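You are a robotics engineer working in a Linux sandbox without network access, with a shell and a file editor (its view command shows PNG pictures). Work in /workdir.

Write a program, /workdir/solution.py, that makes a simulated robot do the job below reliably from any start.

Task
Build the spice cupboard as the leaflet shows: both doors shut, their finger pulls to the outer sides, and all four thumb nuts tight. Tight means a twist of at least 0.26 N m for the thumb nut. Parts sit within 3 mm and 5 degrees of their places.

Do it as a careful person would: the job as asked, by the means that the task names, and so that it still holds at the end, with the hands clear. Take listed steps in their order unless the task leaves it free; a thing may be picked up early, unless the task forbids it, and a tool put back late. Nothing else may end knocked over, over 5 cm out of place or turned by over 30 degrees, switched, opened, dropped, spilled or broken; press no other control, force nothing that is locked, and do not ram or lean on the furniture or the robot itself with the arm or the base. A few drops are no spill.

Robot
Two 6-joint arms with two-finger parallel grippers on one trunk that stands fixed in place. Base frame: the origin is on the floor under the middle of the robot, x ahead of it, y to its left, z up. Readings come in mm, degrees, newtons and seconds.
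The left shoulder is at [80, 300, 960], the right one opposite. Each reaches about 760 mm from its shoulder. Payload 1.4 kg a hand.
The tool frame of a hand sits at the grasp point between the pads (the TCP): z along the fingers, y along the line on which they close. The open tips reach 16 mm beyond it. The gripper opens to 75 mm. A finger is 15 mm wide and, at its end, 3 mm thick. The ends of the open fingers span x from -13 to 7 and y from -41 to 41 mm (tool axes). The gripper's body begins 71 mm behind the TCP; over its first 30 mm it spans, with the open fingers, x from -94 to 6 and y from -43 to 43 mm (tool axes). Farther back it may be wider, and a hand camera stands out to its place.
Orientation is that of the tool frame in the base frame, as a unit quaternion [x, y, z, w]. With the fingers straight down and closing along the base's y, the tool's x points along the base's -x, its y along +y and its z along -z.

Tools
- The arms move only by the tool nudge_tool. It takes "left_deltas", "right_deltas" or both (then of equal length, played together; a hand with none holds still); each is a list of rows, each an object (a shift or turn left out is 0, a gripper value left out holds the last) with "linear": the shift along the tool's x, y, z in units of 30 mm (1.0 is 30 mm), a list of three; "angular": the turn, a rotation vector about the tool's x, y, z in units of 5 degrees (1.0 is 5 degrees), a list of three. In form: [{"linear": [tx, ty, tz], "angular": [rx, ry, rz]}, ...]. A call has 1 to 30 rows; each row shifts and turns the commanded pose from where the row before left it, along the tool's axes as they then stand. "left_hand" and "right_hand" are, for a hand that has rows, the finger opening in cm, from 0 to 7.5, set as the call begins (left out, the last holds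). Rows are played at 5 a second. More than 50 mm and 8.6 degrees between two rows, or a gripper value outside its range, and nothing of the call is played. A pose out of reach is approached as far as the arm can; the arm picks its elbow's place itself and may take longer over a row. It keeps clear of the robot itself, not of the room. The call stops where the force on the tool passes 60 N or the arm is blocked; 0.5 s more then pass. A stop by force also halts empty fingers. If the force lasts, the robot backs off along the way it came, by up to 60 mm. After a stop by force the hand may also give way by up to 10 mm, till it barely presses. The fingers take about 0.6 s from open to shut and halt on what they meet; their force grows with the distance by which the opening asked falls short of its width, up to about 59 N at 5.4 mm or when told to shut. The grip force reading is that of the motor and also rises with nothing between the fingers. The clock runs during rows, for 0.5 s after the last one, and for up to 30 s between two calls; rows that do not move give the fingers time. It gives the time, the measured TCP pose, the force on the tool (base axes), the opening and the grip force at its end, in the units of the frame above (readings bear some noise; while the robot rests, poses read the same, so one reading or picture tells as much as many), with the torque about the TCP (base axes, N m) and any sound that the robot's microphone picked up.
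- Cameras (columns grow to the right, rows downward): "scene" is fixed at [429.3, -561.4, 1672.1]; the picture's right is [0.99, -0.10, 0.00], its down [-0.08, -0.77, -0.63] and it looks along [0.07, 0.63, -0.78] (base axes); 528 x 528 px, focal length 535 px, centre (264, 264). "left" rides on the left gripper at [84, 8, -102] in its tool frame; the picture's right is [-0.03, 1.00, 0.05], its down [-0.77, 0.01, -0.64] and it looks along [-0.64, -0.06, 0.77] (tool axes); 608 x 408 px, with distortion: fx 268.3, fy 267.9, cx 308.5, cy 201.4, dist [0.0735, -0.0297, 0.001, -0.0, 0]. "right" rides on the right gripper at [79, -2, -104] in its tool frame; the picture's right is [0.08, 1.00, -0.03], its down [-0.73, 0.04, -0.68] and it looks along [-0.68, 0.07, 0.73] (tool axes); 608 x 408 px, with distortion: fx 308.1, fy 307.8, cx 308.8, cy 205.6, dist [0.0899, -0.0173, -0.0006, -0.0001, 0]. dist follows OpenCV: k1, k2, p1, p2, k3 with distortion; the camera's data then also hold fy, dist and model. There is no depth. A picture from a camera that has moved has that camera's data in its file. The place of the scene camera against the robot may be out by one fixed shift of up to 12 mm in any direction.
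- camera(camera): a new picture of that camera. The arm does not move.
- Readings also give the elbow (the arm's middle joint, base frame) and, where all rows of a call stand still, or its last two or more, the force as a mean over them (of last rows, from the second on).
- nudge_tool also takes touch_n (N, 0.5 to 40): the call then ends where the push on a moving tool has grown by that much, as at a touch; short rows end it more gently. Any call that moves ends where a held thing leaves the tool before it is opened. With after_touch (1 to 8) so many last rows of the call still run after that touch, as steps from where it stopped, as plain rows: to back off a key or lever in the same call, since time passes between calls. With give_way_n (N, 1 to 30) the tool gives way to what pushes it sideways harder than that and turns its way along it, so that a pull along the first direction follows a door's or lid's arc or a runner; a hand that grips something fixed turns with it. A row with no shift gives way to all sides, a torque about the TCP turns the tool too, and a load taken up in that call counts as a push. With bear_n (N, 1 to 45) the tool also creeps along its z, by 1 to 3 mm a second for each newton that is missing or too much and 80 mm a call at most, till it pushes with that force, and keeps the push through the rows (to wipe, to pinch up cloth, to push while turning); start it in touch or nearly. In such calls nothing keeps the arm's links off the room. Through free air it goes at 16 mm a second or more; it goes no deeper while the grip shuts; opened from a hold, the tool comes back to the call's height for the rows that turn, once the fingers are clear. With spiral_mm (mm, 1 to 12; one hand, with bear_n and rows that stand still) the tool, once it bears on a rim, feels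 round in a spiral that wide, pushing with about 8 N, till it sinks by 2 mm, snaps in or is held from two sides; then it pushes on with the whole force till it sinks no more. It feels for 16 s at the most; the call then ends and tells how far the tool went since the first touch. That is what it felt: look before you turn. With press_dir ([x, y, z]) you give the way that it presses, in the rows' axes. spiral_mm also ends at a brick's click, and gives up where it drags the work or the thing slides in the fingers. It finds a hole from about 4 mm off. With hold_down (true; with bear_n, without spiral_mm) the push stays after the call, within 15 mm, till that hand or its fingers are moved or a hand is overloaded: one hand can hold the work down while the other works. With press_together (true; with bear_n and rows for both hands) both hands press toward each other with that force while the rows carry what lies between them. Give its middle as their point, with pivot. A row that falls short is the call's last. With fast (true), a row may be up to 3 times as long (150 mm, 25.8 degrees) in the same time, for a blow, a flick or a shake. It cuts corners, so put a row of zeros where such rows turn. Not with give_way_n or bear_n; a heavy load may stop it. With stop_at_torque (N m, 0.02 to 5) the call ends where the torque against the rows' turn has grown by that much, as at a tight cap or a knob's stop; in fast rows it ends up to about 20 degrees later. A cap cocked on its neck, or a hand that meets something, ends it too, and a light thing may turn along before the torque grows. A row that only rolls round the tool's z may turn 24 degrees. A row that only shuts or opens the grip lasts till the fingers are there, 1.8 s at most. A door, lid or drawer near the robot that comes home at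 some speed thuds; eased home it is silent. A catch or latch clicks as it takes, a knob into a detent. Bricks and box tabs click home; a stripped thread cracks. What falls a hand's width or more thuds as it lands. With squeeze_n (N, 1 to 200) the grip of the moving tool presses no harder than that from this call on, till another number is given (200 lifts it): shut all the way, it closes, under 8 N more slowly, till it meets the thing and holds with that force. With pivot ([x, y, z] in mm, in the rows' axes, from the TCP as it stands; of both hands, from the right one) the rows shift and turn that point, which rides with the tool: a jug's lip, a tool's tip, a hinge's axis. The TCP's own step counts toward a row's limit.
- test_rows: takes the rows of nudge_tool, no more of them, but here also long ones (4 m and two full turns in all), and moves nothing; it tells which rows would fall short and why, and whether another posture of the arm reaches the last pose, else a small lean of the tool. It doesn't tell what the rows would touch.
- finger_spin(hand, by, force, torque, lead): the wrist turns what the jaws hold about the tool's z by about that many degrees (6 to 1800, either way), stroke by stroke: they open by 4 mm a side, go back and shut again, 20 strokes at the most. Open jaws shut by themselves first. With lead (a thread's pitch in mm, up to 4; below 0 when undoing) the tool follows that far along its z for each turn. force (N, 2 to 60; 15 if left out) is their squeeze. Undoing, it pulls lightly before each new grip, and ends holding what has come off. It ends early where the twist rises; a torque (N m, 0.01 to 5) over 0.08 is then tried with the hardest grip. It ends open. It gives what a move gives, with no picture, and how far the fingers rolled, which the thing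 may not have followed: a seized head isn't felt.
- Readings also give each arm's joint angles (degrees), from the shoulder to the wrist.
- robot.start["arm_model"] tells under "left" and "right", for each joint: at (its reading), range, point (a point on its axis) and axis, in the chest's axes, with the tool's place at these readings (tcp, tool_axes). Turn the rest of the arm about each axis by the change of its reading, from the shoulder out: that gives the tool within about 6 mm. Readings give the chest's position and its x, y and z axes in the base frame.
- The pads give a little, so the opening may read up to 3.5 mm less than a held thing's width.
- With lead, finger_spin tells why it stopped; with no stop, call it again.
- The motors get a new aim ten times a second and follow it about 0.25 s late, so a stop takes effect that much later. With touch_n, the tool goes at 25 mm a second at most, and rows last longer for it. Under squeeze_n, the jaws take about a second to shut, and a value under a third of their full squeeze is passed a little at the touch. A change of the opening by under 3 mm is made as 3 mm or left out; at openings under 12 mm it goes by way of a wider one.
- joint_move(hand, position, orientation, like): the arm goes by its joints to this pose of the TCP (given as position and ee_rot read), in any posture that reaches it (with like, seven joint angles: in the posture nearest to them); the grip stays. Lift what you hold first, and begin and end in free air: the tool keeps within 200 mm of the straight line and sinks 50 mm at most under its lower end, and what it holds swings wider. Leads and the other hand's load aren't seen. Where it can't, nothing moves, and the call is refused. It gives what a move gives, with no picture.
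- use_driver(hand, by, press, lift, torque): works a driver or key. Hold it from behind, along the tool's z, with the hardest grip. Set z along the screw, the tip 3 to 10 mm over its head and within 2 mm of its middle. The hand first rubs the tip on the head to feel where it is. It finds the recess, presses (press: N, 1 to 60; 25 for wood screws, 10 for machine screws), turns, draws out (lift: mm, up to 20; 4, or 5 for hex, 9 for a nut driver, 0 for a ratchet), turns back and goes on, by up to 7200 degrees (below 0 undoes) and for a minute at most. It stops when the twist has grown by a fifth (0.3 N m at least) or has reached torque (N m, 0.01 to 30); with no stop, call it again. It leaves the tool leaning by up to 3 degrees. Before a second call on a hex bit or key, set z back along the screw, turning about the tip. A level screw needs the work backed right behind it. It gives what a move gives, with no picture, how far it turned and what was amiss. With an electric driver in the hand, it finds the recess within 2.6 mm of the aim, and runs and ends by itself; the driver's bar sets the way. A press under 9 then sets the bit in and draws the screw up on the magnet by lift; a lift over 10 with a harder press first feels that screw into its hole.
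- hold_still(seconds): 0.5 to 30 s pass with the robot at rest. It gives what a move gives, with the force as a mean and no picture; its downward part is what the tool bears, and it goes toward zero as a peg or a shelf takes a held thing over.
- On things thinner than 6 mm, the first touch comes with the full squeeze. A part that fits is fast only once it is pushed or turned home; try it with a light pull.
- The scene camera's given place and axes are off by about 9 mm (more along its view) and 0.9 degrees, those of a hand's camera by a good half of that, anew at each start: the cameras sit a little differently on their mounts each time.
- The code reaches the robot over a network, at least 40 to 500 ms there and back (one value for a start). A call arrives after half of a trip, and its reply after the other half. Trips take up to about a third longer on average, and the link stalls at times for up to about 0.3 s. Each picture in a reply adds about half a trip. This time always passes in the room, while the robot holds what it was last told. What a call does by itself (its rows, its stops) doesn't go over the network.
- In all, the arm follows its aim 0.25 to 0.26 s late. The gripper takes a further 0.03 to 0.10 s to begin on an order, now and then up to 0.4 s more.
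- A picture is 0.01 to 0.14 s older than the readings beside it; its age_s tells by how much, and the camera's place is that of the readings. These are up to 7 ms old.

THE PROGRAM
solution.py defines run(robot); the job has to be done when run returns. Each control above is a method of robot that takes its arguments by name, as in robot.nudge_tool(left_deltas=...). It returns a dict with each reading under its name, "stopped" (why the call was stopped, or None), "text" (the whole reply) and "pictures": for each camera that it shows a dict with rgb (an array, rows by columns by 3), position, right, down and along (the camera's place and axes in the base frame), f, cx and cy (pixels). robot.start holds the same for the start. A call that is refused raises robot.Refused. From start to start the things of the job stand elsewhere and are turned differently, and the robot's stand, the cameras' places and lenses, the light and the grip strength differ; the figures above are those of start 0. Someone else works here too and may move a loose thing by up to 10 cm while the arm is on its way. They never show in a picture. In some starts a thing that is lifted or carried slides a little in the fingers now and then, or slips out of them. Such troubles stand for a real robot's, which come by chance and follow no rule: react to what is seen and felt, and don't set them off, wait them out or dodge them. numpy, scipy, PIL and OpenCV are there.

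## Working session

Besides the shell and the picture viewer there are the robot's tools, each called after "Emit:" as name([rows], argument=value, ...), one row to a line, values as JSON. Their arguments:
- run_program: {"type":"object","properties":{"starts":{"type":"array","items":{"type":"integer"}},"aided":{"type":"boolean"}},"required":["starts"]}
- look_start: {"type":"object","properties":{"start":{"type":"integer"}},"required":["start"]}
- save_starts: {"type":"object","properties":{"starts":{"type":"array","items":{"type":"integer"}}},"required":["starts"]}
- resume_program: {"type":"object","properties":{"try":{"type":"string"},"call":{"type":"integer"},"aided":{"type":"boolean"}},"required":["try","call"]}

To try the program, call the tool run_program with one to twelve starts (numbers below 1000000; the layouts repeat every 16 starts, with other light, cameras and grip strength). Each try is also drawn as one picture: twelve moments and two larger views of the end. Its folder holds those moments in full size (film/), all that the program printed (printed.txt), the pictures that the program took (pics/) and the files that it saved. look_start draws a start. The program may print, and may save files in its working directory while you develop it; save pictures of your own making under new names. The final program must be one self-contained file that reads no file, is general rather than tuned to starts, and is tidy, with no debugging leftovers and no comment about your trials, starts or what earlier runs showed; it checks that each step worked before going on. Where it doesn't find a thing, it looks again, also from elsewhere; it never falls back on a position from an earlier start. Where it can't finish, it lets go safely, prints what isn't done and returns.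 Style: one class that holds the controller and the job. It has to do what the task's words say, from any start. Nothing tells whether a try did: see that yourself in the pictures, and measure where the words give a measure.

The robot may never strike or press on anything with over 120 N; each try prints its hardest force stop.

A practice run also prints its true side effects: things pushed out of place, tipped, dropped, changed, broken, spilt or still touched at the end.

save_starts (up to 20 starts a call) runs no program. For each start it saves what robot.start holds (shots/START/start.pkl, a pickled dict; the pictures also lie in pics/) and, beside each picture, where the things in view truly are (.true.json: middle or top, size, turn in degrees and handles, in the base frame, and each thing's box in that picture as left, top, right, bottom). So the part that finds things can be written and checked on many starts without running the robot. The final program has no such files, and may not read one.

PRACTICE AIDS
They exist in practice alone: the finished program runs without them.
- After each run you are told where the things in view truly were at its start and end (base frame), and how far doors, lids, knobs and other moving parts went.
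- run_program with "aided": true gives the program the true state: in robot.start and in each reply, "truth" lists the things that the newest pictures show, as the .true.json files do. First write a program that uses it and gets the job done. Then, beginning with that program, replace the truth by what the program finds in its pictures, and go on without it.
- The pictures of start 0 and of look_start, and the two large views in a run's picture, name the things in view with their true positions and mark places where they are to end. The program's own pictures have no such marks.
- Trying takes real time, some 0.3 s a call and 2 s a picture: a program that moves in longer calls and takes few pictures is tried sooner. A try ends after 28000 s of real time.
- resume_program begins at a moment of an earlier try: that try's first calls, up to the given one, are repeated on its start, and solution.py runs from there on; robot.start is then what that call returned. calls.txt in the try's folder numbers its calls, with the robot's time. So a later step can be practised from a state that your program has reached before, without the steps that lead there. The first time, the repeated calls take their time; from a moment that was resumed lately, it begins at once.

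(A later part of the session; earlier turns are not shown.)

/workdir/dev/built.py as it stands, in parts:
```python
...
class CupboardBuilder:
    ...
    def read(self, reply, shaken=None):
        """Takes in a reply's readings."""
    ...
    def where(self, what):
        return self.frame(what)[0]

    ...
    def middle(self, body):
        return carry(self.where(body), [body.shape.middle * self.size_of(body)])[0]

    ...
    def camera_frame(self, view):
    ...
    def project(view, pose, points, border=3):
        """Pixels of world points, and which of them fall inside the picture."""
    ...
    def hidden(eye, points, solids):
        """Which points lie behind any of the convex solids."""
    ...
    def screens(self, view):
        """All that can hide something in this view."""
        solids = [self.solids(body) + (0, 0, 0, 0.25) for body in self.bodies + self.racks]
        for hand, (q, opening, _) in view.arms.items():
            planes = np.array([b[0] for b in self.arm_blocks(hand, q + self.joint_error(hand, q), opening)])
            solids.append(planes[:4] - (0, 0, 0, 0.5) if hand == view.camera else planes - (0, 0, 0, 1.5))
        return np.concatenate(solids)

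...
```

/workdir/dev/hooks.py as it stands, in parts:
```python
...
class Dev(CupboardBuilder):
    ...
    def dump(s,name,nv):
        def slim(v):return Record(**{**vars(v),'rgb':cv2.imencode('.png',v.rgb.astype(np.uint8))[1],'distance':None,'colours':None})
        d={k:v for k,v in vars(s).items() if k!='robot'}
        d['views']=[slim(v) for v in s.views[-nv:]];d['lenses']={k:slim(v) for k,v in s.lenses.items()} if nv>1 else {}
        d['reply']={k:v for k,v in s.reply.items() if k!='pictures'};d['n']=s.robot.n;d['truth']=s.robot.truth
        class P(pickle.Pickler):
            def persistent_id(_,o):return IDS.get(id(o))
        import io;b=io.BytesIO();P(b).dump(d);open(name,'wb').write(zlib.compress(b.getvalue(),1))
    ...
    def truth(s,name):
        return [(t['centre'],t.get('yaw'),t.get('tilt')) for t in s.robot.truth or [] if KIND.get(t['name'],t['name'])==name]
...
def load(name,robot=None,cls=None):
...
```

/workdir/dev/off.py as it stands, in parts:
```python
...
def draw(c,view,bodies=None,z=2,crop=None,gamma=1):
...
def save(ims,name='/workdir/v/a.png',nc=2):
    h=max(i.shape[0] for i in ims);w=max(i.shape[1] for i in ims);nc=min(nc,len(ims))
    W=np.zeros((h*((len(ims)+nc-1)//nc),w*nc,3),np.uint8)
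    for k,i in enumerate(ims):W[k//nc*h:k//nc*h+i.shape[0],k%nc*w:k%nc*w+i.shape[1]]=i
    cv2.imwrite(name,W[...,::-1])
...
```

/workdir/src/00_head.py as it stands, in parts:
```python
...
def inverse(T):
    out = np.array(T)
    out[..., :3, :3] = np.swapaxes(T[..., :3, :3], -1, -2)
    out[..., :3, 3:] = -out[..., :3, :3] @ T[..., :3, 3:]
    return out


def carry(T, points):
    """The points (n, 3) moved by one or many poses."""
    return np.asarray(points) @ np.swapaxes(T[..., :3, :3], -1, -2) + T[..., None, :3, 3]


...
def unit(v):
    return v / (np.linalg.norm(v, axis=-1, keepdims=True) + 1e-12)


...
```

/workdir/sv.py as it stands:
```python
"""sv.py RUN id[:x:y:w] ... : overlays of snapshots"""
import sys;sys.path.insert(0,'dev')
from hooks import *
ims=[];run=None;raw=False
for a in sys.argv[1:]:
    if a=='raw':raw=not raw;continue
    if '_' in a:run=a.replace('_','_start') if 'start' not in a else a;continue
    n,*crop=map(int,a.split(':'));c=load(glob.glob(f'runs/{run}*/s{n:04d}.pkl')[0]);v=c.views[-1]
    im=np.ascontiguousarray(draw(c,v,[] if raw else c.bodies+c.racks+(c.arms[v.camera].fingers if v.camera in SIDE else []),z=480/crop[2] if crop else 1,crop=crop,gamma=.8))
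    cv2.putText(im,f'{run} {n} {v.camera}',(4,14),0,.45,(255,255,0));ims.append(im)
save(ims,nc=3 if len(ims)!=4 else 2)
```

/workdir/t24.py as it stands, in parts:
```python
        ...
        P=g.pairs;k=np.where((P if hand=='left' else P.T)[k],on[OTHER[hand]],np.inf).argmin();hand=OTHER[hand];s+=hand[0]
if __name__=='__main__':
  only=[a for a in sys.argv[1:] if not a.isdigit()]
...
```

```bash
cd /workdir && cat > tm.py <<'E'
"""real time against sim time"""
import sys,glob,os,re
for d in sorted(glob.glob(f'runs/{sys.argv[1]}_*')):
    t0=os.path.getmtime(d+'/s0001.pkl');o=[];last=(0,0,0)
    for l in open(d+'/log.txt'):
        if 'CHECKPOINT done' in l or 'CHECKPOINT survey' in l:
            w=l.split();n=int(w[0][1:]);s=float(w[1][:-1]);r=os.path.getmtime(f'{d}/c{n:04d}.pkl')-t0
            o.append('%dm:%d/%d'%(r/60,r-last[0],s-last[1]));last=(r,s,n)
    print(d[5:],*o)
E
python tm.py 018; free -m
```

```text
018_start65 2m:131/52 3m:90/102 5m:113/88 9m:235/169 10m:75/59 13m:137/143 15m:171/145 17m:80/68 19m:141/126 20m:68/88 38m:1053/518 39m:92/86 40m:63/64 44m:242/163 49m:258/126 52m:213/136 59m:389/183 78m:1123/434 90m:729/413 99m:534/315 109m:607/329
018_start69 1m:108/56 3m:92/100 5m:119/111 6m:85/88 8m:84/75 9m:83/74 11m:125/119 16m:262/139 19m:208/185 20m:61/80 22m:144/118 26m:189/117 28m:128/118 66m:2323/798 94m:1644/658 97m:200/109 103m:343/102 125m:1336/424 140m:905/501 153m:763/436 168m:909/365
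018_start75 2m:122/55 3m:106/118 5m:92/84 6m:91/82 9m:182/120 13m:238/162 15m:86/79 27m:737/378 29m:98/92 30m:71/80 32m:124/134 33m:77/80 34m:63/60 37m:158/106 44m:441/202 49m:254/128 56m:429/130 87m:1899/492 108m:1227/538 117m:561/312 132m:863/381
018_start76 2m:127/63 4m:129/131 6m:124/119 9m:164/134 12m:221/142 15m:167/115 17m:119/114 19m:101/120 20m:87/105 21m:57/79 22m:71/95 24m:97/119 26m:143/130 32m:322/187 34m:112/80 37m:213/135 43m:342/137
018_start77 2m:130/55 3m:84/92 4m:80/60 7m:131/97 8m:85/68 10m:87/79 11m:104/95 13m:114/110 19m:348/227 20m:53/68 21m:63/75 23m:145/137 25m:100/92 30m:304/175 34m:218/106 37m:186/124 42m:314/126
018_start78 1m:104/48 3m:113/125 5m:98/89 6m:79/69 9m:170/120 11m:100/86 13m:119/94 14m:78/68 19m:331/245
               total        used        free      shared  buff/cache   available
Mem:            3983         390        3538          13         296        3593
Swap:              0           0           0
```

```bash
cd /workdir && awk '/STEP 6 /,/STEP 8 /' runs/018_start75*/log.txt | grep -v "look " | cut -c1-170 | sed 's/ cpu[0-9]*//' | awk 'NR<26 || NR>74'
```

```text
[284 700s] STEP 6 short plank
[284 700s] PLAN short plank left 2.504612308690294 57 0.0
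[288 712s] settle [-7.1 -0.4 39.5] [ 0.9  1.7 -0.8] -> 0.74
[290 716s] settle [-6.1  0.5 31.3] -> 1.20
[291 716s] settle -> 0.86
[292 718s] gripped 9.1 10.007929324687463 [ 0.13 -0.   -0.05 -0.    0.    0.  ]
[294 719s] WAY left 1.8635988502129495 0.0 37.85000290373074 4.2487043790121835
[299 735s] settle [ 1.6  0.4 51.1] [ 0.2  0.3 15.7] [ 0.3  0.1 14.6] -> 9.03
[301 738s] watch [0.63 0.48 0.57] [0.23 0.77 0.1 ] moved [-6.65  0.32  3.41] [-7.   -0.49 -6.34]
[301 738s] CHECKPOINT over
[303 742s] watch [0.23 0.77 0.1 ] [0.15 0.2  0.07] moved [ 0.17  0.3  -0.02] [0.18 0.49 0.01]
  ! 305 stopped in row 6 (left hand): the force on the tool passed its limit at 60 N (the readings are from after the stop); the commanded pose is now the measured one ['
[305 747s] settle [-6.5 -0.8 17.1] [-5.7 -0.9 19.8] -> 19.39
  ! 308 None ['stops so far: 1, the hardest at 60 N']
  ! 309 None ['stops so far: 1, the hardest at 60 N']
  ! 310 None ['stops so far: 1, the hardest at 60 N']
  ! 311 None ['stops so far: 1, the hardest at 60 N']
[311 761s] settle [18.6 -3.   2.7] [13.7  0.9  3.8] [11.2  0.   4. ] [ 1.1 -0.4  3.2] -> 1.76
[311 761s] REPORT hover short plank [ -0.34   0.33 140.36  -0.19   0.05   0.01] F [1.4, -0.6, 3.4] open 9.0
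  ! 312 None ['stops so far: 1, the hardest at 60 N']
[312 766s] DEPTH -7.700742922315158
  ! 313 None ['stops so far: 1, the hardest at 60 N']
  ! 314 None ['stops so far: 1, the hardest at 60 N']
[314 778s] DEPTH -7.617902120211966
  ! 315 None ['stops so far: 1, the hardest at 60 N']
[360 918s] DEPTH -5.0961508258602635
  ! 361 None ['stops so far: 1, the hardest at 60 N']
  ! 362 None ['stops so far: 1, the hardest at 60 N']
[362 931s] DEPTH -5.229373494906099
  ! 363 None ['stops so far: 1, the hardest at 60 N']
  ! 364 None ['stops so far: 1, the hardest at 60 N']
[366 944s] REPORT ENTRY 3 -6.3 short plank [ -1.96 -11.34 137.18  -4.43   0.6   -0.34] F [-0.3, 1.5, 4.3] open 9.0
  ! 367 None ['stops so far: 1, the hardest at 60 N']
  ! 368 None ['stops so far: 1, the hardest at 60 N']
[369 947s] watch [0.86 0.31 0.78] [0.86 0.31 0.78] moved [-0.15  0.29  0.14] [-0.15  0.38  0.09]
  ! 370 None ['stops so far: 1, the hardest at 60 N']
  ! 371 None ['stops so far: 1, the hardest at 60 N']
[371 954s] settle [-1.4  1.7 -1.9] [-0.4  1.5 -1.8] -> 1.40
  ! 374 None ['stops so far: 1, the hardest at 60 N']
[374 958s] settle [ 1.1  1.9 -1.2] -> 0.90
[374 958s] REPORT hover short plank [ -0.64   0.89 136.65   0.04  -0.16   0.15] F [2.5, 0.6, 2.4] open 9.0
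  ! 375 None ['stops so far: 1, the hardest at 60 N']
[375 962s] DEPTH -4.612186234005321
  ! 376 None ['stops so far: 1, the hardest at 60 N']
  ! 377 None ['stops so far: 1, the hardest at 60 N']
[377 975s] DEPTH -4.337154017070361
  ! 378 None ['stops so far: 1, the hardest at 60 N']
  ! 379 None ['stops so far: 1, the hardest at 60 N']
[381 988s] REPORT ENTRY 4 -10.7 short plank [ -1.35  -5.54 142.63  -3.     0.26  -0.37] F [4.3, 0.3, 6.9] open 9.0
  ! 382 None ['stops so far: 1, the hardest at 60 N']
  ! 383 None ['stops so far: 1, the hardest at 60 N']
  ! 384 None ['stops so far: 1, the hardest at 60 N']
[384 996s] settle [-0.9 -1.8  3.7] [ 0.7 -1.3  3.6] -> 2.59
  ! 387 None ['stops so far: 1, the hardest at 60 N']
  ! 388 None ['stops so far: 1, the hardest at 60 N']
  ! 389 None ['stops so far: 1, the hardest at 60 N']
  ! 390 None ['stops so far: 1, the hardest at 60 N']
[390 1009s] settle [ 1.2 -1.5  3.7] [ 0.8 -1.   3.5] [ 0.4 -1.1  3.3] [ 0.2 -0.8  3. ] -> 1.72
[390 1009s] REPORT hover short plank [  1.48  -2.11 140.31  -0.3    0.08  -0.22] F [2.4, 1.0, 6.0] open 9.0
  ! 391 None ['stops so far: 1, the hardest at 60 N']
[391 1014s] DEPTH 6.71559080524878
[391 1014s] DEPTH 6.71559080524878
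[393 1014s] REPORT ENTRY 5 5.3 short plank [  8.28   7.33 128.03   1.16  -0.86   0.52] F [2.4, -0.3, 6.4] open 9.0
  ! 394 None ['stops so far: 1, the hardest at 60 N']
[394 1021s] HEIGHT 109.74402449129434 37.85000290373074
  ! 395 None ['stops so far: 1, the hardest at 60 N']
  ! 396 None ['stops so far: 1, the hardest at 60 N']
[396 1034s] HEIGHT 109.45831838779804 37.85000290373074
  ! 397 None ['stops so far: 1, the hardest at 60 N']
  ! 398 None ['stops so far: 1, the hardest at 60 N']
[398 1047s] HEIGHT 69.77738570975907 37.85000290373074
  ! 399 None ['stops so far: 1, the hardest at 60 N']
  ! 400 None ['stops so far: 1, the hardest at 60 N']
[400 1060s] REPORT down short plank [ 12.33 -45.16  60.03 -10.66  -2.47  -1.4 ] F [1.8, 2.5, 6.3] open 9.1
  ! 401 None ['stops so far: 1, the hardest at 60 N']
  ! 402 None ['heard: thud', 'stops so far: 1, the hardest at 60 N']
  ! 403 None ['stops so far: 1, the hardest at 60 N']
  ! 406 None ['stops so far: 1, the hardest at 60 N']
[407 1069s] watch [0.57 0.86 0.25] [0.57 0.86 0.25] moved [0.   0.   0.03] [ 0.   -0.    0.02]
  ! 408 None ['stops so far: 1, the hardest at 60 N']
  ! 409 None ['stops so far: 1, the hardest at 60 N']
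[410 1078s] watch [0.57 0.86 0.25] [0.53 0.67 0.2 ] moved [-0.04  0.16 -0.05] [-0.04 -0.19  0.05]
[410 1078s] REPORT SEAT True short plank [-0.06 -0.01 48.63 -0.09  0.11 -0.37] F [1.1, -0.7, 0.7] open 6.0
[410 1078s] MISFIT short plank 48.69981109232478
[410 1078s] TRUTH short plank (array([ 25.09,  98.13, -52.56]), 119.0, 90)
[410 1078s] CHECKPOINT done
[410 1078s] STEP 7 track
[410 1078s] PLAN track left 3.3731484531911495 60 -6.0
  ! 411 None ['stops so far: 1, the hardest at 60 N']
  ! 412 None ['stops so far: 1, the hardest at 60 N']
  ! 414 None ['stops so far: 1, the hardest at 60 N']
  ! 415 None ['stops so far: 1, the hardest at 60 N']
  ! 416 None ['stops so far: 1, the hardest at 60 N']
[416 1101s] settle [  2.8 -23.   41.6] [-0.2  2.9 -0.4] [-0.9 -1.5 -2.6] -> 0.93
  ! 418 None ['stops so far: 1, the hardest at 60 N']
[418 1105s] settle [-2.  -9.5 30.2] -> 0.70
[419 1105s] settle -> 0.79
  ! 420 None ['stops so far: 1, the hardest at 60 N']
[420 1107s] gripped 16.2 16.606420205982406 [-0.78  0.    0.62 -0.   -0.    0.  ]
  ! 421 None ['stops so far: 1, the hardest at 60 N']
[422 1109s] WAY left 1.067265183627747 0.0 12.61375935935071 4.559715395781117
  ! 423 None ['stops so far: 1, the hardest at 60 N']
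  ! 425 None ['stops so far: 1, the hardest at 60 N']
  ! 426 None ['stops so far: 1, the hardest at 60 N']
[426 1124s] settle [ 0.9  2.7 45.8] [-1.4 -1.5 -1.2] -> 1.46
  ! 427 None ['stops so far: 1, the hardest at 60 N']
[428 1129s] watch [0.52 1.46 2.01] [0.27 0.15 0.1 ] moved [0.36 1.92 1.29] [0.62 2.01 7.48]
[428 1129s] CHECKPOINT over
  ! 429 None ['stops so far: 1, the hardest at 60 N']
[430 1134s] watch [0.27 0.15 0.1 ] [0.2  0.13 0.1 ] moved [-0.09 -0.05  0.06] [-0.43 -0.05  0.06]
  ! 431 None ['stops so far: 1, the hardest at 60 N']
[431 1138s] settle [-0.5  0.7  9.7] -> 1.17
  ! 434 None ['stops so far: 1, the hardest at 60 N']
[434 1141s] settle [ 0.1 -0.2  1.7] -> 0.72
[434 1141s] REPORT hover track [ -0.15  -0.58 138.14   0.07  -0.23   0.01] F [1.0, -0.3, 0.3] open 15.9
  ! 435 None ['stops so far: 1, the hardest at 60 N']
[435 1146s] DEPTH 9.870020183177928
[435 1146s] DEPTH 9.870020183177928
[437 1146s] REPORT ENTRY 0 8.7 track [  0.04   1.59 122.52   1.5   -0.7   -0.21] F [1.6, -0.3, -0.7] open 15.9
  ! 438 None ['stops so far: 1, the hardest at 60 N']
  ! 439 None ['stops so far: 1, the hardest at 60 N']
[439 1154s] HEIGHT 11.73329489787011 12.61375935935071
[439 1154s] HEIGHT 11.73329489787011 12.61375935935071
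[439 1154s] HEIGHT 11.73329489787011 12.61375935935071
[439 1154s] REPORT down track [-0.34  0.15 11.1   0.32 -0.29 -0.32] F [0.7, 0.9, -1.2] open 15.9
  ! 440 None ['stops so far: 1, the hardest at 60 N']
  ! 441 None ['stops so far: 1, the hardest at 60 N']
  ! 442 None ['stops so far: 1, the hardest at 60 N']
  ! 445 None ['stops so far: 1, the hardest at 60 N']
[446 1164s] watch [0.28 0.35 2.18] [3.54 1.22 2.02] moved [ 2.46 -0.16  1.73] [-1.01 -0.12  1.9 ]
  ! 447 None ['stops so far: 1, the hardest at 60 N']
[448 1170s] watch [3.54 1.22 2.02] [0.44 0.44 0.17] moved [-0.84 -0.56  0.97] [ 0.5  -0.59 -0.65]
[448 1170s] REPORT SEAT True track [ 0.71 -1.9  -9.09 -0.43 -1.35 -0.77] F [-0.4, 0.5, 0.6] open 5.9
[448 1170s] MISFIT track 10.331069981179569
[448 1170s] TRUTH track (array([-0.95, -0.62, -0.33]), 97.0, 0)
[448 1170s] CHECKPOINT done
[448 1170s] STEP 8 shelf
```

```bash
cd /workdir && awk '/STEP 6 /,/STEP 8 /' runs/018_start75*/log.txt | grep "look " | head -9; python sv.py 018_75 286 289 291 294 296 301
```

```text
[286 704s cpu66] look left short plank 1.00/215 0.82/5997 0.89/427
[289 712s cpu66] look left short plank 1.00/215 0.78/4788 0.91/489
[291 716s cpu67] look left short plank 1.00/215 0.83/3666 0.86/565
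[294 719s cpu67] look left short plank 0.79/5499 0.87/415
[296 724s cpu67] look left short plank 0.70/6000 0.65/377
[301 738s cpu68] look right short plank 0.99/216 0.82/2223 0.86/475
[303 742s cpu69] look right short plank 1.00/216 0.79/4112 0.92/431
[306 747s cpu70] look left short plank 0.75/5152 0.54/334
[307 747s cpu70] look right short plank 0.92/216 0.66/4051 0.43/297X
```

View /workdir/v/a.png

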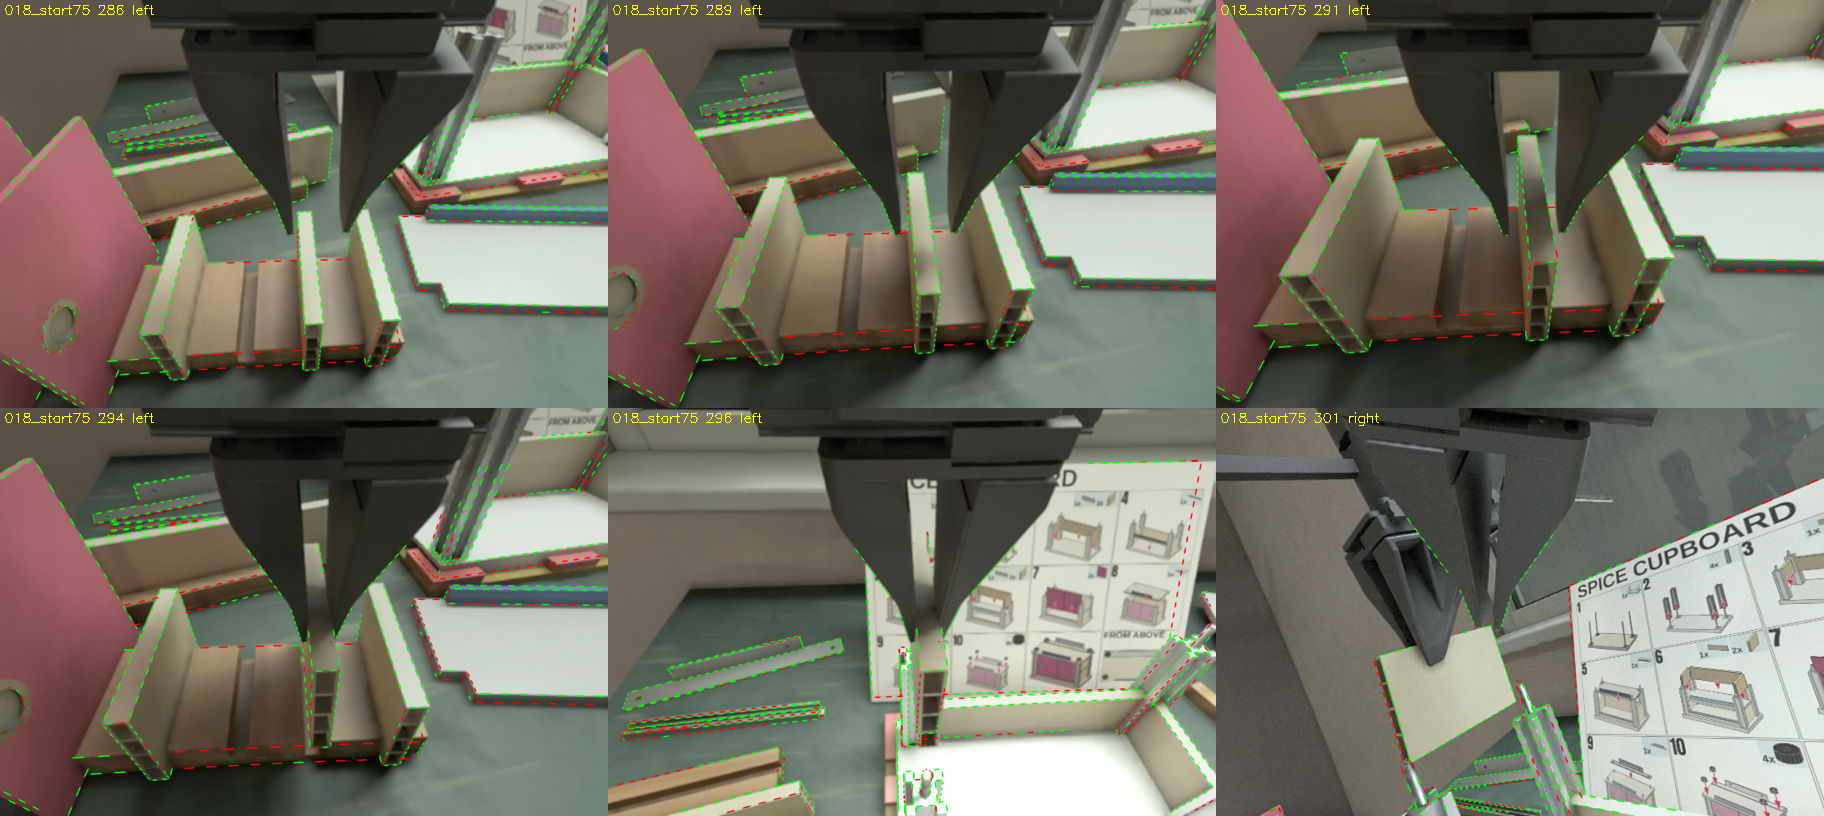

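```bash
cd /workdir && cat > st.sh <<'E'
# st.sh RUN_start step [lines]
awk "/STEP $2 /,/STEP $(($2+1)) /" runs/${1/_/_start}*/log.txt | grep -v "stops so far" | sed 's/ cpu[0-9]*//; s/  */ /g' | uniq | cut -c1-150 | sed -n "${3:-1,400}p"
E
chmod +x st.sh; bash st.sh 018_65 9 18,62
```

```text
[473 1088s] look right long plank 1.00/180 0.79/2647 0.66/467
[475 1094s] settle [-1.7 0.5 -0.2] [ 1.1 -0.8 -0.3] -> 0.31
[476 1096s] gripped 9.7 10.499673939759264 [-0.36 -0. -0.12 0. -0. -0. ]
[479 1100s] look right long plank 0.82/2658 0.80/502
[479 1100s] WAY right 1.1410792294450929 0.0 22.88093366228385 3.2770131006166143
[481 1104s] look right long plank 0.78/2357 0.97/589
[484 1115s] settle [-10.2 -3.7 35.5] [ 1.2 6.7 15.5] [ 1.7 4.5 14.1] -> 10.11
[486 1118s] look left long plank 1.00/199 0.75/2379 0.92/869
[486 1118s] watch [0.65 0.87 3.32] [0.83 0.42 0.14] moved [ -0.74 -12.66 -11.63] [ -0.73 -12.27 7.91]
[486 1118s] CHECKPOINT over
[488 1121s] look left long plank 0.96/199 0.78/3421 0.76/846
[488 1121s] watch [0.83 0.42 0.14] [0.22 0.1 0.07] moved [ 0. -0.08 -0.29] [ 0.2 -0.06 0. ]
[490 1128s] settle [ 1.2 -8.5 15.1] [ 2. 0. 16.1] -> 6.82
[491 1128s] look right long plank 0.59/3000 0.70/563
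[492 1128s] look left long plank 0.96/199 0.79/3301 0.47/840
[496 1142s] settle [ 1.1 -10.7 -7. ] [0.8 1.1 9.1] [3.4 2.6 6.5] [2.5 2.2 4.1] -> 4.02
[496 1142s] REPORT hover long plank [ 2.05 2.28 72.53 0.19 -1.28 0.25] F [2.2, 4.3, 10.4] open 9.7
[497 1147s] DEPTH -4.456324846379545
[499 1160s] DEPTH -1.6772396803288814
[502 1173s] look right long plank 0.60/3526 0.55/310
[503 1173s] look left long plank 0.95/199 0.73/2945 0.41/803X
[503 1173s] REPORT ENTRY 0 -6.0 long plank [-23.19 0.56 65.57 2.56 5.01 4.1 ] F [1.9, 3.2, 10.2] open 9.7
[506 1182s] settle [-22.9 -5.7 -16.4] [-23.1 -9.4 -22.9] -> 24.98
[507 1182s] look right long plank 0.55/3991 0.74/364
[508 1182s] look left long plank 1.00/199 0.66/2828 0.52/773
[512 1197s] settle [-26.4 -1.3 -30.9] [-23.1 0.1 -26.4] [-14. -0. -20.3] [-11.6 0.1 -17.4] -> 4.36
[512 1197s] REPORT hover long plank [ 3.42 -2.08 68.85 -0.42 -1.69 -0.29] F [-6.3, 1.3, -0.7] open 9.9
[513 1202s] DEPTH -6.322326639821796
[515 1214s] DEPTH -7.930291280161583
[518 1227s] look right long plank 0.12/2157X 0.69/636
[519 1227s] look left long plank 1.00/199 0.34/3371X 0.72/817
[519 1227s] REPORT ENTRY 1 -1.7 long plank [ 24.04 -13.15 60.95 -3.13 -4.96 -4.66] F [-6.0, 1.1, 0.5] open 9.9
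[522 1232s] look left long plank 0.89/199 0.45/1737X 0.90/862
[522 1232s] watch [1.2 0.51 0.43] [0.65 0.3 0.23] moved [0.49 0.21 0.27] [ 0.18 0.22 -0.11]
[524 1240s] settle [19. -8.5 15.9] [20.5 -9. 16.9] -> 47.90
[525 1240s] look right long plank 0.62/1750 0.81/573
[526 1240s] look left long plank 0.94/199 0.69/1761 0.79/898
[530 1254s] settle [44.6 -3.8 6.7] [10.5 -2.2 -4.5] [ 9.8 -2.7 0.4] [ 8.9 -2.5 0.2] -> 11.40
[530 1254s] REPORT hover long plank [ 9.32 -1.65 67.86 -0.59 -1.16 -1.54] F [1.7, -0.1, -1.1] open 9.7
[531 1258s] DEPTH -0.1741020514874947
[533 1271s] DEPTH 0.2632511788845875
[536 1284s] look right long plank 0.44/1264X 0.75/221
[537 1284s] look left long plank 0.97/199 0.75/1584 0.89/801
[537 1284s] REPORT ENTRY 2 -1.9 long plank [ 9.53 -6.33 66.95 -0.13 -1.96 -1.8 ] F [4.7, 0.1, 0.4] open 9.7
[540 1293s] settle [10.5 -7.6 0.7] [-14.2 6.2 0. ] -> 2.58
```

```bash
cd /workdir && bash st.sh 018_65 9 1,17 | grep look;  python sv.py 018_65 466 471 473 479 481 486
```

```text
[455 1048s] look left long plank 0.92/207 0.78/3231 1.00/581
[457 1052s] look left long plank 0.89/207 0.78/2951 0.76/701
[460 1060s] look left long plank 0.84/207 0.80/2342 0.92/641
[463 1063s] look left long plank 0.82/2990 1.00/622
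[466 1072s] look left long plank 0.74/4648 1.00/621
[468 1076s] look right long plank 1.00/180 0.78/2556 0.75/339
[471 1084s] look right long plank 0.99/180 0.80/2631 0.76/383
```

View /workdir/v/a.png

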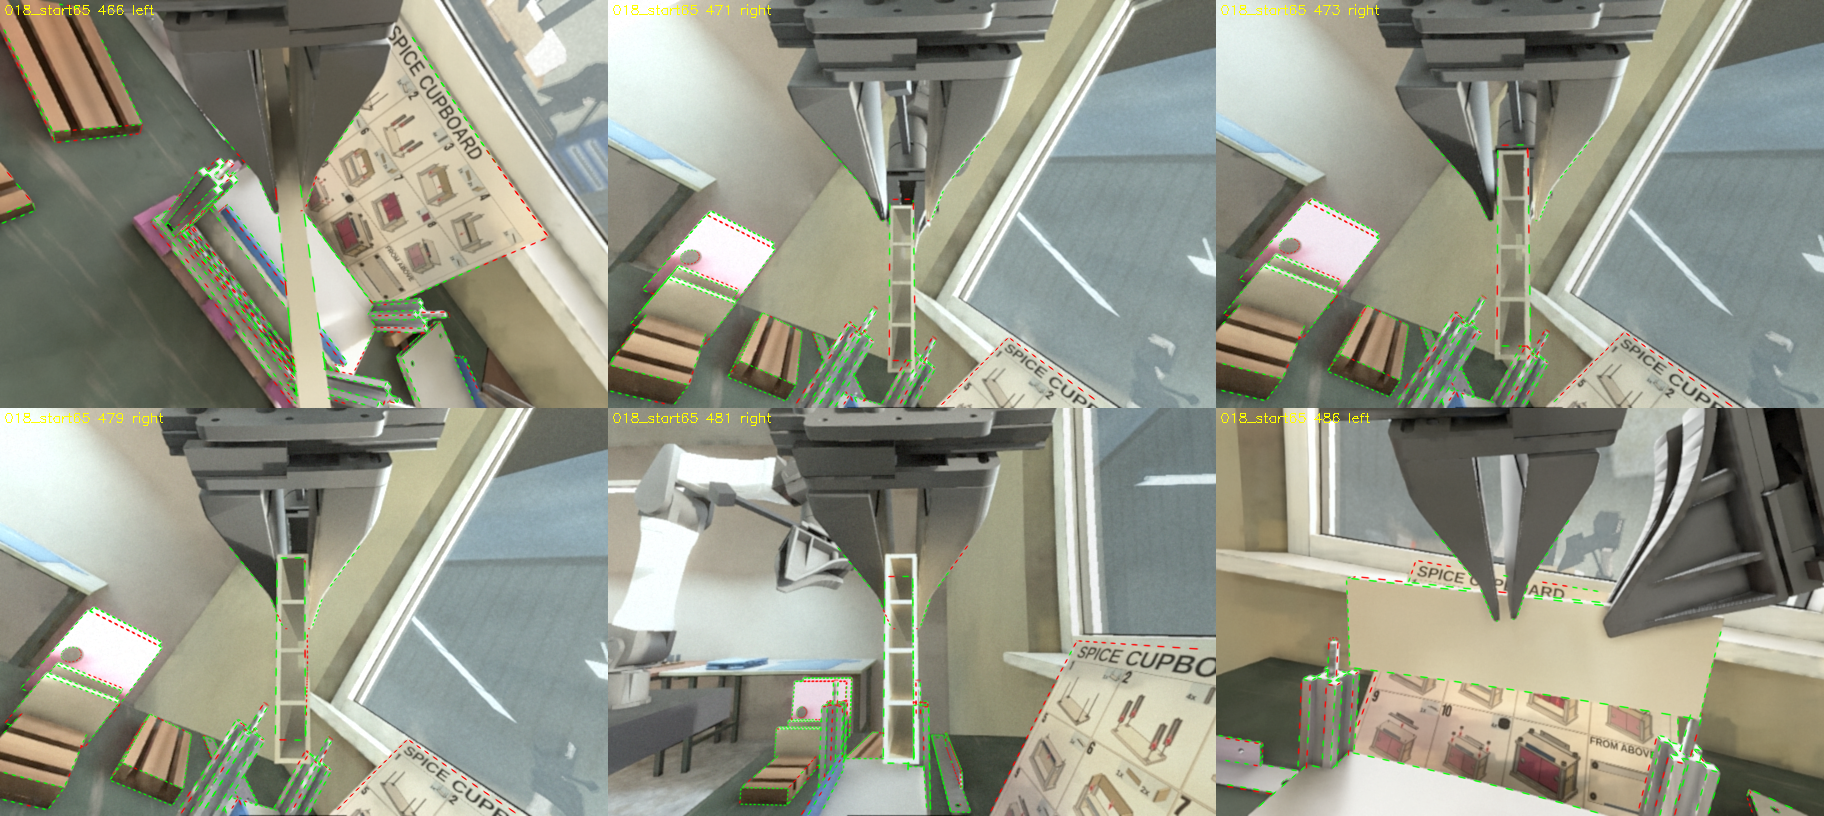

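```bash
cd /workdir && cat > t40.py <<'E'
"""true in-hand position over time and the estimate's error"""
import sys;sys.path.insert(0,'dev')
from replay import *
def light(f):
    class U(pickle.Unpickler):
        def persistent_load(_,k):return SHAPES[k]
    d=U(io.BytesIO(zlib.decompress(open(f,'rb').read()))).load();c=object.__new__(Dev);t=d.pop('truth');vars(c).update(d);c.robot=Record(truth=t,n=d['n']);return c
if __name__=='__main__':
  for run in sys.argv[1:]:
    last={};o=[]
    for f in sorted(glob.glob(f'runs/{run.replace("_","_start")}*/s[01]*.pkl')):
        c=light(f)
        for h,a in c.arms.items():
            if not a.load:last.pop(h,None);continue
            m=c.middle(a.load);t=sorted(c.truth(a.load.kind),key=lambda t:np.linalg.norm(t[0]-m))[:1]
            if not t or np.linalg.norm(t[0][0]-m)>40:continue
            p=carry(inverse(c.where(h)),[t[0][0]])[0];e=carry(inverse(c.where(h)),[m])[0]-p
            if h in last and np.linalg.norm(p-last[h])>2.8:o.append('%d %s JUMP%s'%(c.n,a.load.kind[:5],(p-last[h]).round().astype(int)))
            if np.linalg.norm(e)>3.5 and a.load.kind!='top':o.append('%d %s e%s'%(c.n,a.load.kind[:5],e.round().astype(int)))
            last[h]=p
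    print(run,'; '.join(o).replace('  ',' '),flush=True)
E
(python t40.py 018_65 018_69 018_78 > v/o1 & python t40.py 018_75 018_76 018_77 > v/o2; wait); cat v/o1 v/o2
```

```text
018_65 52 post e[-3 0 4]; 56 post e[ 3 6 -1]; 64 post e[-2 0 4]; 65 post e[-3 1 3]; 125 post e[-4 0 6]; 143 post e[-3 1 5]; 155 post e[-6 0 4]; 156 post e[-6 0 2]; 216 long JUMP[0 0 9]; 343 short JUMP[-2 -1 -6]; 343 short e[3 0 6]; 347 short JUMP[2 0 6]; 378 track e[3 0 3]; 382 track e[3 1 1]; 387 track e[ 3 -1 2]; 388 track e[ 5 -1 0]; 396 track e[ 6 -2 0]; 397 track e[ 3 -2 3]; 399 track e[ 3 -1 3]; 400 track e[ 3 -1 3]; 402 track e[ 3 -2 3]; 403 track e[ 4 -2 2]; 463 long e[ 3 1 -6]; 466 long e[ 3 1 -5]; 468 long e[ 1 1 -7]; 471 long e[ 0 1 -6]; 473 long e[ 0 1 -6]; 479 long e[-15  0  5]; 481 long e[-8 1 8]; 491 long JUMP[17 -2 -2]; 491 long e[-15  1  2]; 502 long JUMP[20 1 -5]; 502 long e[-32  7  8]; 503 long e[-32  7  8]; 507 long JUMP[-8 0 2]; 507 long e[-30  9  3]; 508 long e[-15 11 13]; 518 long JUMP[0 2 3]; 518 long e[-11  1  6]; 519 long e[-1 2 5]; 522 long e[-1 2 6]; 525 long e[-1 -1 12]; 526 long e[ 0 -1 12]; 536 long JUMP[ 0 -2 -3]; 536 long e[ 4 1 11]; 537 long e[-1 1 8]; 541 long e[-2 -1 7]; 542 long e[ 0 -1 8]; 552 long e[-3 -2 7]; 553 long e[-1 2 4]; 556 long e[-1 0 6]; 559 long e[-1 2 7]; 560 long e[-2 0 6]; 570 long e[-2 -1 6]; 571 long e[ 0 -1 7]; 575 long e[ 0 -1 6]; 576 long e[ 0 -1 7]; 586 long e[-1 -2 8]; 587 long e[ 1 -1 6]; 590 long e[1 0 7]; 593 long e[1 0 7]; 594 long JUMP[0 2 2]; 594 long e[ 1 -2 5]; 604 long JUMP[ 1 -2 -3]; 604 long e[-2 0 8]; 605 long e[0 0 6]; 636 short e[9 0 2]; 638 short e[6 0 3]; 640 short e[4 0 4]; 645 short e[3 0 1]; 679 short JUMP[ 2 -2 -2]; 710 door JUMP[-1 -1 6]; 723 door e[ 4 -1 -1]; 725 door e[ 4 -1 -3]; 778 door JUMP[ 2 -1 3]; 875 rail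 e[ 4 6 -5]; 881 rail e[-10  1 -1]; 883 rail e[-9 1 -2]; 893 rail e[9 5 6]; 894 rail e[ 4 0 -2]; 916 rail e[-3 -1 -2]
018_69 91 post e[1 4 3]; 94 post e[3 2 5]; 101 post e[1 5 5]; 288 short JUMP[ 1 0 -3]; 293 short JUMP[14 0 4]; 293 short e[-14  0 -3]; 294 short e[-18  5  0]; 300 short JUMP[-8 3 2]; 301 short e[-3 1 3]; 328 track e[ 0 -1 6]; 330 track JUMP[1 0 4]; 330 track e[-3 -1 7]; 332 track e[-7 -1 5]; 336 track e[-7 -1 5]; 338 track e[-3 -2 -1]; 345 track e[-2 -1 3]; 347 track e[-2 -1 3]; 350 track e[-2 -1 3]; 352 track e[-2 -1 3]; 367 track e[ 3 -1 4]; 373 track e[-1 0 6]; 479 short e[-8 1 -7]; 481 short e[-10  2 -9]; 486 short e[-5 0 12]; 489 short e[-5 0 14]; 494 short e[-2 -1 4]; 506 short e[-4 0 -1]; 525 short e[-4 0 -1]; 527 short e[-6 0 2]; 530 short e[-6 -1 2]; 532 short e[-6 -1 2]; 538 short e[ 1 1 -4]; 540 short e[ 1 0 -4]; 542 short e[ 1 0 -4]; 544 short e[ 1 0 -4]; 583 door e[ 3 -2 -2]; 619 door e[3 2 1]; 620 door e[4 2 1]; 630 door e[ 5 2 -1]; 631 door e[6 2 2]; 635 door e[6 2 2]; 646 door e[ 0 -1 -3]; 647 door e[4 3 1]; 697 door e[-4 0 -1]; 700 door e[-5 -1 -1]; 709 door e[-1 0 -8]; 731 door e[ 4 -1 -2]; 732 door e[4 2 1]; 736 door e[6 3 1]; 737 door e[6 3 1]; 746 door e[ 7 3 -3]; 747 door e[5 3 1]; 760 door e[ 4 1 -3]; 772 door e[-4 0 -5]; 788 door e[ 6 -2 -1]; 789 door e[3 4 2]; 792 door e[7 8 6]; 793 door e[7 8 5]; 803 door e[-1 10 14]; 804 door e[8 9 4]; 817 door e[-7 -1 -5]; 842 door e[-2 -8 -5]; 847 door JUMP[ 0 -4 0]; 863 door e[ 1 4 -1]; 879 door e[ 0 0 -5]; 942 door JUMP[-1 0 4]; 969 door e[ 1 1 -6]; 975 door e[ 1 0 -7]; 1007 door e[ 3  1 -13]; 1060 top JUMP[3 0 7]; 1095 rail e[-4 0 1]; 1107 rail e[ 1 1 -4]; 1108 rail e[ 1 1 -4]
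018_78 243 short e[-1 1 -4]; 284 short e[-4 1 -1]; 322 track e[-1 -1 4]; 327 track e[-5 -1 6]; 331 track JUMP[-3 1 1]; 335 track e[-3 -1 2]; 336 track e[-6 2 3]; 346 track e[-2 -1 10]; 347 track e[-9 2 11]; 350 track e[-3 -1 9]; 351 track e[-6 2 7]; 360 track e[-2 -1 11]; 361 track e[-5 3 11]; 364 track e[-3 -5 2]; 377 track e[-2 -1 6]; 386 track e[-1 -1 7]
018_75 296 short e[-6 0 -3]; 306 short JUMP[14 -1 -1]; 306 short e[-15 -4 -1]; 307 short e[-15 -4 -1]; 317 short e[-18 -5  6]; 318 short e[-18 -5  6]; 322 short e[-18 -6  7]; 323 short e[-18 -6  7]; 332 short e[-18 -5 10]; 333 short e[-18 -5 10]; 336 short e[-18 -5 10]; 339 short e[-19 -5 10]; 340 short e[-19 -5 10]; 349 short e[-20 -8 11]; 350 short e[-20 -8 11]; 354 short e[-20 -7 11]; 355 short e[-20 -7 11]; 365 short e[-19 -7 13]; 366 short e[-19 -7 13]; 369 short e[-19 -7 12]; 372 short e[-21 -7 12]; 373 short e[-21 -7 12]; 380 short e[-19 -8  8]; 381 short e[-19 -8  8]; 385 short e[-20 -7  8]; 386 short e[-20 -7  8]; 392 short e[-20 -5  8]; 393 short e[-20 -5  8]; 422 track e[0 1 4]; 424 track e[-1 -1 5]; 437 track e[-3 -1 2]; 679 door e[ 1 2 -4]; 682 door e[ 1 2 -5]; 688 door e[ 1 1 -6]; 691 door e[-4 -3 -2]; 693 door e[-13  5 -4]; 694 door e[-3 3 -2]; 704 door e[-2 1 -4]
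018_76 91 post e[7 0 1]; 93 post e[ 0 -1 4]; 97 post JUMP[ 0 -1 3]; 238 long e[4 0 1]; 239 long e[3 0 1]; 264 short e[ 2 1 -8]; 363 track e[-3 -2 6]; 367 track e[-4 0 9]; 371 track e[-12  2  5]; 471 short e[-3 -1 -3]; 474 short e[ 7 0 -4]; 528 short e[ 4 -1 4]; 579 door e[-2 -5 -2]; 582 door e[-1 -4 -1]; 649 door JUMP[ 1 -2 2]; 684 top JUMP[ 4 -2 0]; 688 top JUMP[-3 1 0]
018_77 60 post e[ 5 0 -5]; 80 post e[-3 2 2]; 83 post e[ 4 -6 -2]; 91 post e[ 1 -3 2]; 306 track e[-3 -2 2]; 333 track e[-2 -1 -4]; 334 track e[-2 -1 -3]; 341 track e[4 2 2]; 351 track e[ 1 -1 -4]; 454 short e[ 0 -3 3]; 458 short e[ 0 0 -4]; 461 short e[-1 0 -3]; 517 short e[-5 1 -1]
```

```bash
cd /workdir && bash st.sh 018_75 12 | grep -v "settle" | tail -22; bash st.sh 018_75 13 | grep -v "settle\|DEPTH" | tail -32
```

```text
[630 1573s] CHECKPOINT over
[632 1577s] look right door 0.80/216 0.64/3787 0.92/488
[632 1577s] watch [0.38 0.2 0.07] [0.16 0.15 0.06] moved [ 0.1 -0.15 0.18] [-0.07 -0.15 0.12]
[634 1581s] look left door 0.80/2046 0.99/586
[635 1581s] look right door 0.80/216 0.65/3797 0.91/493
[635 1581s] REPORT hover door [-0.36 -9.46 12.77 0.2 -0.04 -0.03] F [0.8, 0.6, -0.7] open 3.3
[636 1586s] DEPTH -0.4136540419143486
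[638 1599s] DEPTH -0.9596442388502666
[641 1612s] look left door 0.82/2259 0.95/637
[642 1612s] look right door 0.77/216 0.52/3851 0.83/409
[642 1612s] REPORT ENTRY 0 7.9 door [-5.57 -7.66 2.04 0.09 1.39 -0.23] F [3.3, 0.0, -1.0] open 3.3
[643 1616s] HEIGHT -1.163670667763995 0.0
[644 1621s] REPORT down door [-6.57 -4.05 0.66 -1. 1.27 0.71] F [-0.2, 1.6, -0.6] open 3.3
[648 1626s] look right door 0.77/216 0.50/3614 0.64/547
[649 1626s] look left door 0.79/209 0.81/2239 0.90/502
[651 1630s] look left door 1.00/207 0.76/3149 0.69/1206
[651 1630s] watch [0.56 4.3 2. ] [0.16 0.15 0.1 ] moved [ 0.05 3.45 10.39] [-0.19 3.45 9.81]
[651 1630s] REPORT SEAT True door [ 7.73 -8.96 6.15 -0.07 0.01 0.05] F [7.0, -1.0, 0.4] open 6.6
[651 1630s] MISFIT door 13.395474607943093
[651 1630s] TRUTH door (array([ 4.21, 6.56, -1.14]), 98.0, 1)
[651 1630s] CHECKPOINT done
[651 1630s] STEP 13 door
[678 1703s] look left door 0.62/3356 0.82/441
[679 1703s] look right door 0.67/216 0.42/2195X 0.80/345
[679 1703s] REPORT ENTRY 0 1.3 door [ 0.23 -11.7 7.78 -0.95 -0.07 -0.57] F [-1.0, -0.2, -0.7] open 3.3
[682 1708s] look left door 0.63/3503 0.84/464
[683 1708s] look right door 0.70/216 0.46/2205 0.96/362
[685 1715s] REPORT hover door [ 0. -10.96 13.75 -0.12 -0.02 -0.13] F [0.9, -0.3, -0.4] open 3.3
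[687 1719s] look left door 0.60/3301 0.74/443
[688 1719s] look right door 0.75/216 0.47/1917 0.76/345
[688 1719s] REPORT ENTRY 1 1.0 door [ -0.31 -11.42 7.99 -1.05 0.04 -0.14] F [-1.2, 0.5, -0.1] open 3.3
[691 1722s] look right door 0.95/216 0.53/2612 0.73/724
[691 1722s] watch [0.43 0.68 0.17] [0.33 0.33 0.12] moved [-3.77 -6.34 -5.08] [-8.13 -6.17 -1.25]
[693 1726s] look left door 0.57/3878 0.79/443
[694 1726s] look right door 1.00/216 0.49/2816 0.71/424
[698 1740s] REPORT hover door [ 3.54 -9.38 14.18 -0.01 -0.56 0.64] F [1.5, 1.4, -0.6] open 3.5
[704 1770s] look left door 0.63/3500 0.88/426
[705 1770s] look right door 1.00/216 0.37/2589X 0.87/487
[705 1770s] REPORT ENTRY 2 5.2 door [ 5.91 -7.21 4.26 0.52 -3.08 -0.48] F [0.4, 0.8, 0.3] open 3.6
[706 1774s] HEIGHT 3.5972893014105694 0.0
[708 1787s] HEIGHT 2.6013437311860343 0.0
[710 1799s] HEIGHT 1.4286591691032982 0.0
[713 1818s] REPORT down door [ 4.57 -6.57 1.07 -1.4 -0.96 -0.58] F [0.5, -1.4, 0.2] open 3.5
[717 1822s] look right door 1.00/216 0.24/1969X 0.48/587
[718 1822s] look left door 1.00/209 0.65/4540 0.71/552
[720 1826s] look left door 1.00/206 0.55/5499 0.75/474
[720 1826s] watch [0.19 0.98 1.1 ] [0.12 0.2 0.12] moved [0.06 1.36 3.19] [0.01 1.36 1.67]
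[722 1832s] look right door 1.00/216 0.51/7068 0.60/505
[722 1832s] watch [0.12 0.2 0.12] [1.38 1.41 0.37] moved [ 0.72 -1.87 13.21] [-0.56 -1.86 15.02]
[722 1832s] REPORT SEAT True door [-1.36 -3.02 23.61 -0.36 11. -0.73] F [0.8, -0.2, 0.1] open 5.0
[722 1832s] MISFIT door 24.321735612847284
[722 1832s] TRUTH door (array([-71.05, -21.88, -77.11]), -80.0, 102)
[722 1832s] CHECKPOINT done
[722 1832s] STEP 14 top
```

```bash
cd /workdir && python sv.py 018_75 634 635 642 raw 635 642 651
```

```text
(no output)
```

View /workdir/v/a.png

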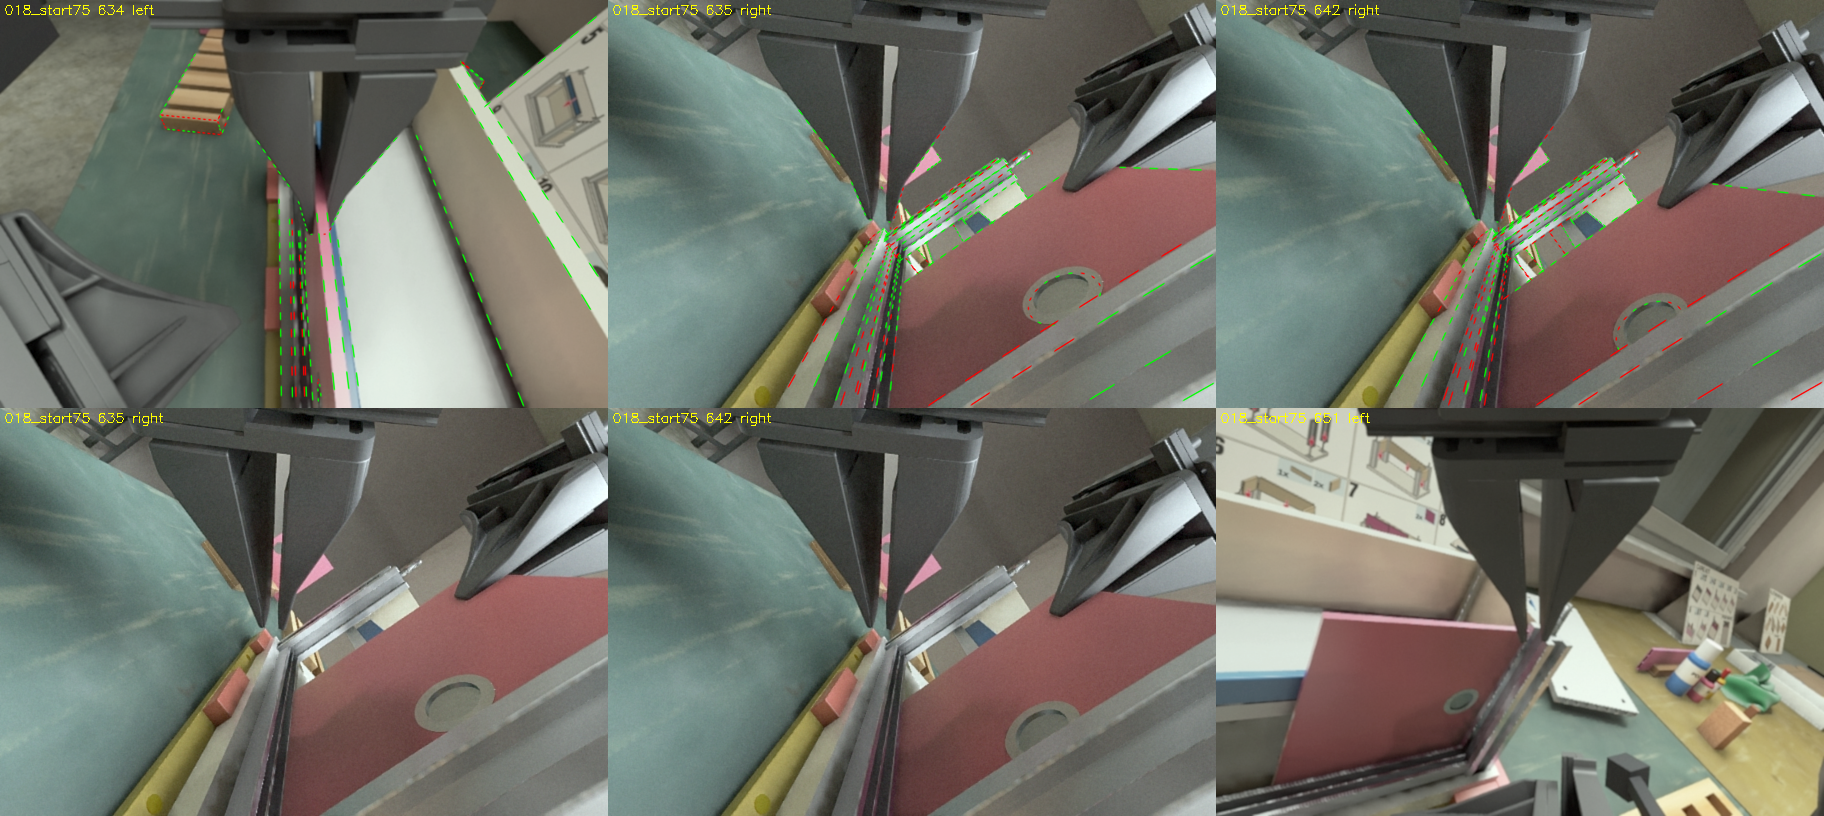

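```bash
cd /workdir && cat > t41.py <<'E'
"""t41.py kind x y z [n] [filter]: closest unhidden views of a point of a part, cropped"""
import sys;sys.path.insert(0,'dev')
from t40 import *
kind=sys.argv[1].replace('_',' ');p=np.array(list(map(float,sys.argv[2:5])));half=float(sys.argv[5]);res=[]
if not os.path.exists('v/index.pkl'):
    idx=[]
    for f in sorted(glob.glob('runs/018*/s[01]*.pkl')):
        c=light(f);v=c.views[-1]
        if v.camera=='scene' or c.base is None or c.n<39:continue
        idx.append((f,c.camera_frame(v)[0],c.scale,[(b.kind,c.where(b),b.placed) for b in c.bodies]))
    pickle.dump(idx,open('v/index.pkl','wb'))
for f,C,s,B in pickle.load(open('v/index.pkl','rb')):
    for i,(k,T,placed) in enumerate(B):
        if k==kind:
            for m in ((1,1,1),(-1,-1,1))[:1+(kind in SYMMETRY)]:
                w=carry(T,[p*m*s])[0];cc=carry(inverse(C),[w])[0];d=unit(carry(inverse(T),[C[:3,3]])[0]*m-p*s)
                if cc[2]>30 and abs(cc[0]/cc[2])<.8 and abs(cc[1]/cc[2])<.55 and eval(sys.argv[6]):res.append((cc[2],f,w,i))
res.sort(key=lambda r:r[0]);ims=[];seen=[]
for z,f,w,i in res:
    if any(f[:16]==g[:16] and abs(int(f[-8:-4])-int(g[-8:-4]))<25 for g in seen):continue
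    c=light(f);v=c.views[-1];C=c.camera_frame(v)[0];b=c.bodies[i];c.bodies=[x for x in c.bodies if x is not b]
    if c.hidden(C[:3,3],w[None],c.screens(v))[0]:continue
    seen.append(f);c=load(f);v=c.views[-1];u=c.project(v,C,w[None])[0][0];u=(607-u[0],407-u[1]);W=int(2*half*v.focal[0]/z)
    for bodies in ([],[c.bodies[i]]):
        im=np.ascontiguousarray(draw(c,v,bodies,z=380/W,crop=(*u,W),gamma=.7));cv2.putText(im,f[14:-4],(4,14),0,.45,(255,255,0));ims.append(im)
    if len(ims)>=12:break
save(ims,nc=4)
E
time python t41.py track 0 110 6 22 "d[1]>.1 and not placed"
```

```text
real	0m19.368s
user	0m16.726s
sys	0m2.012s
```

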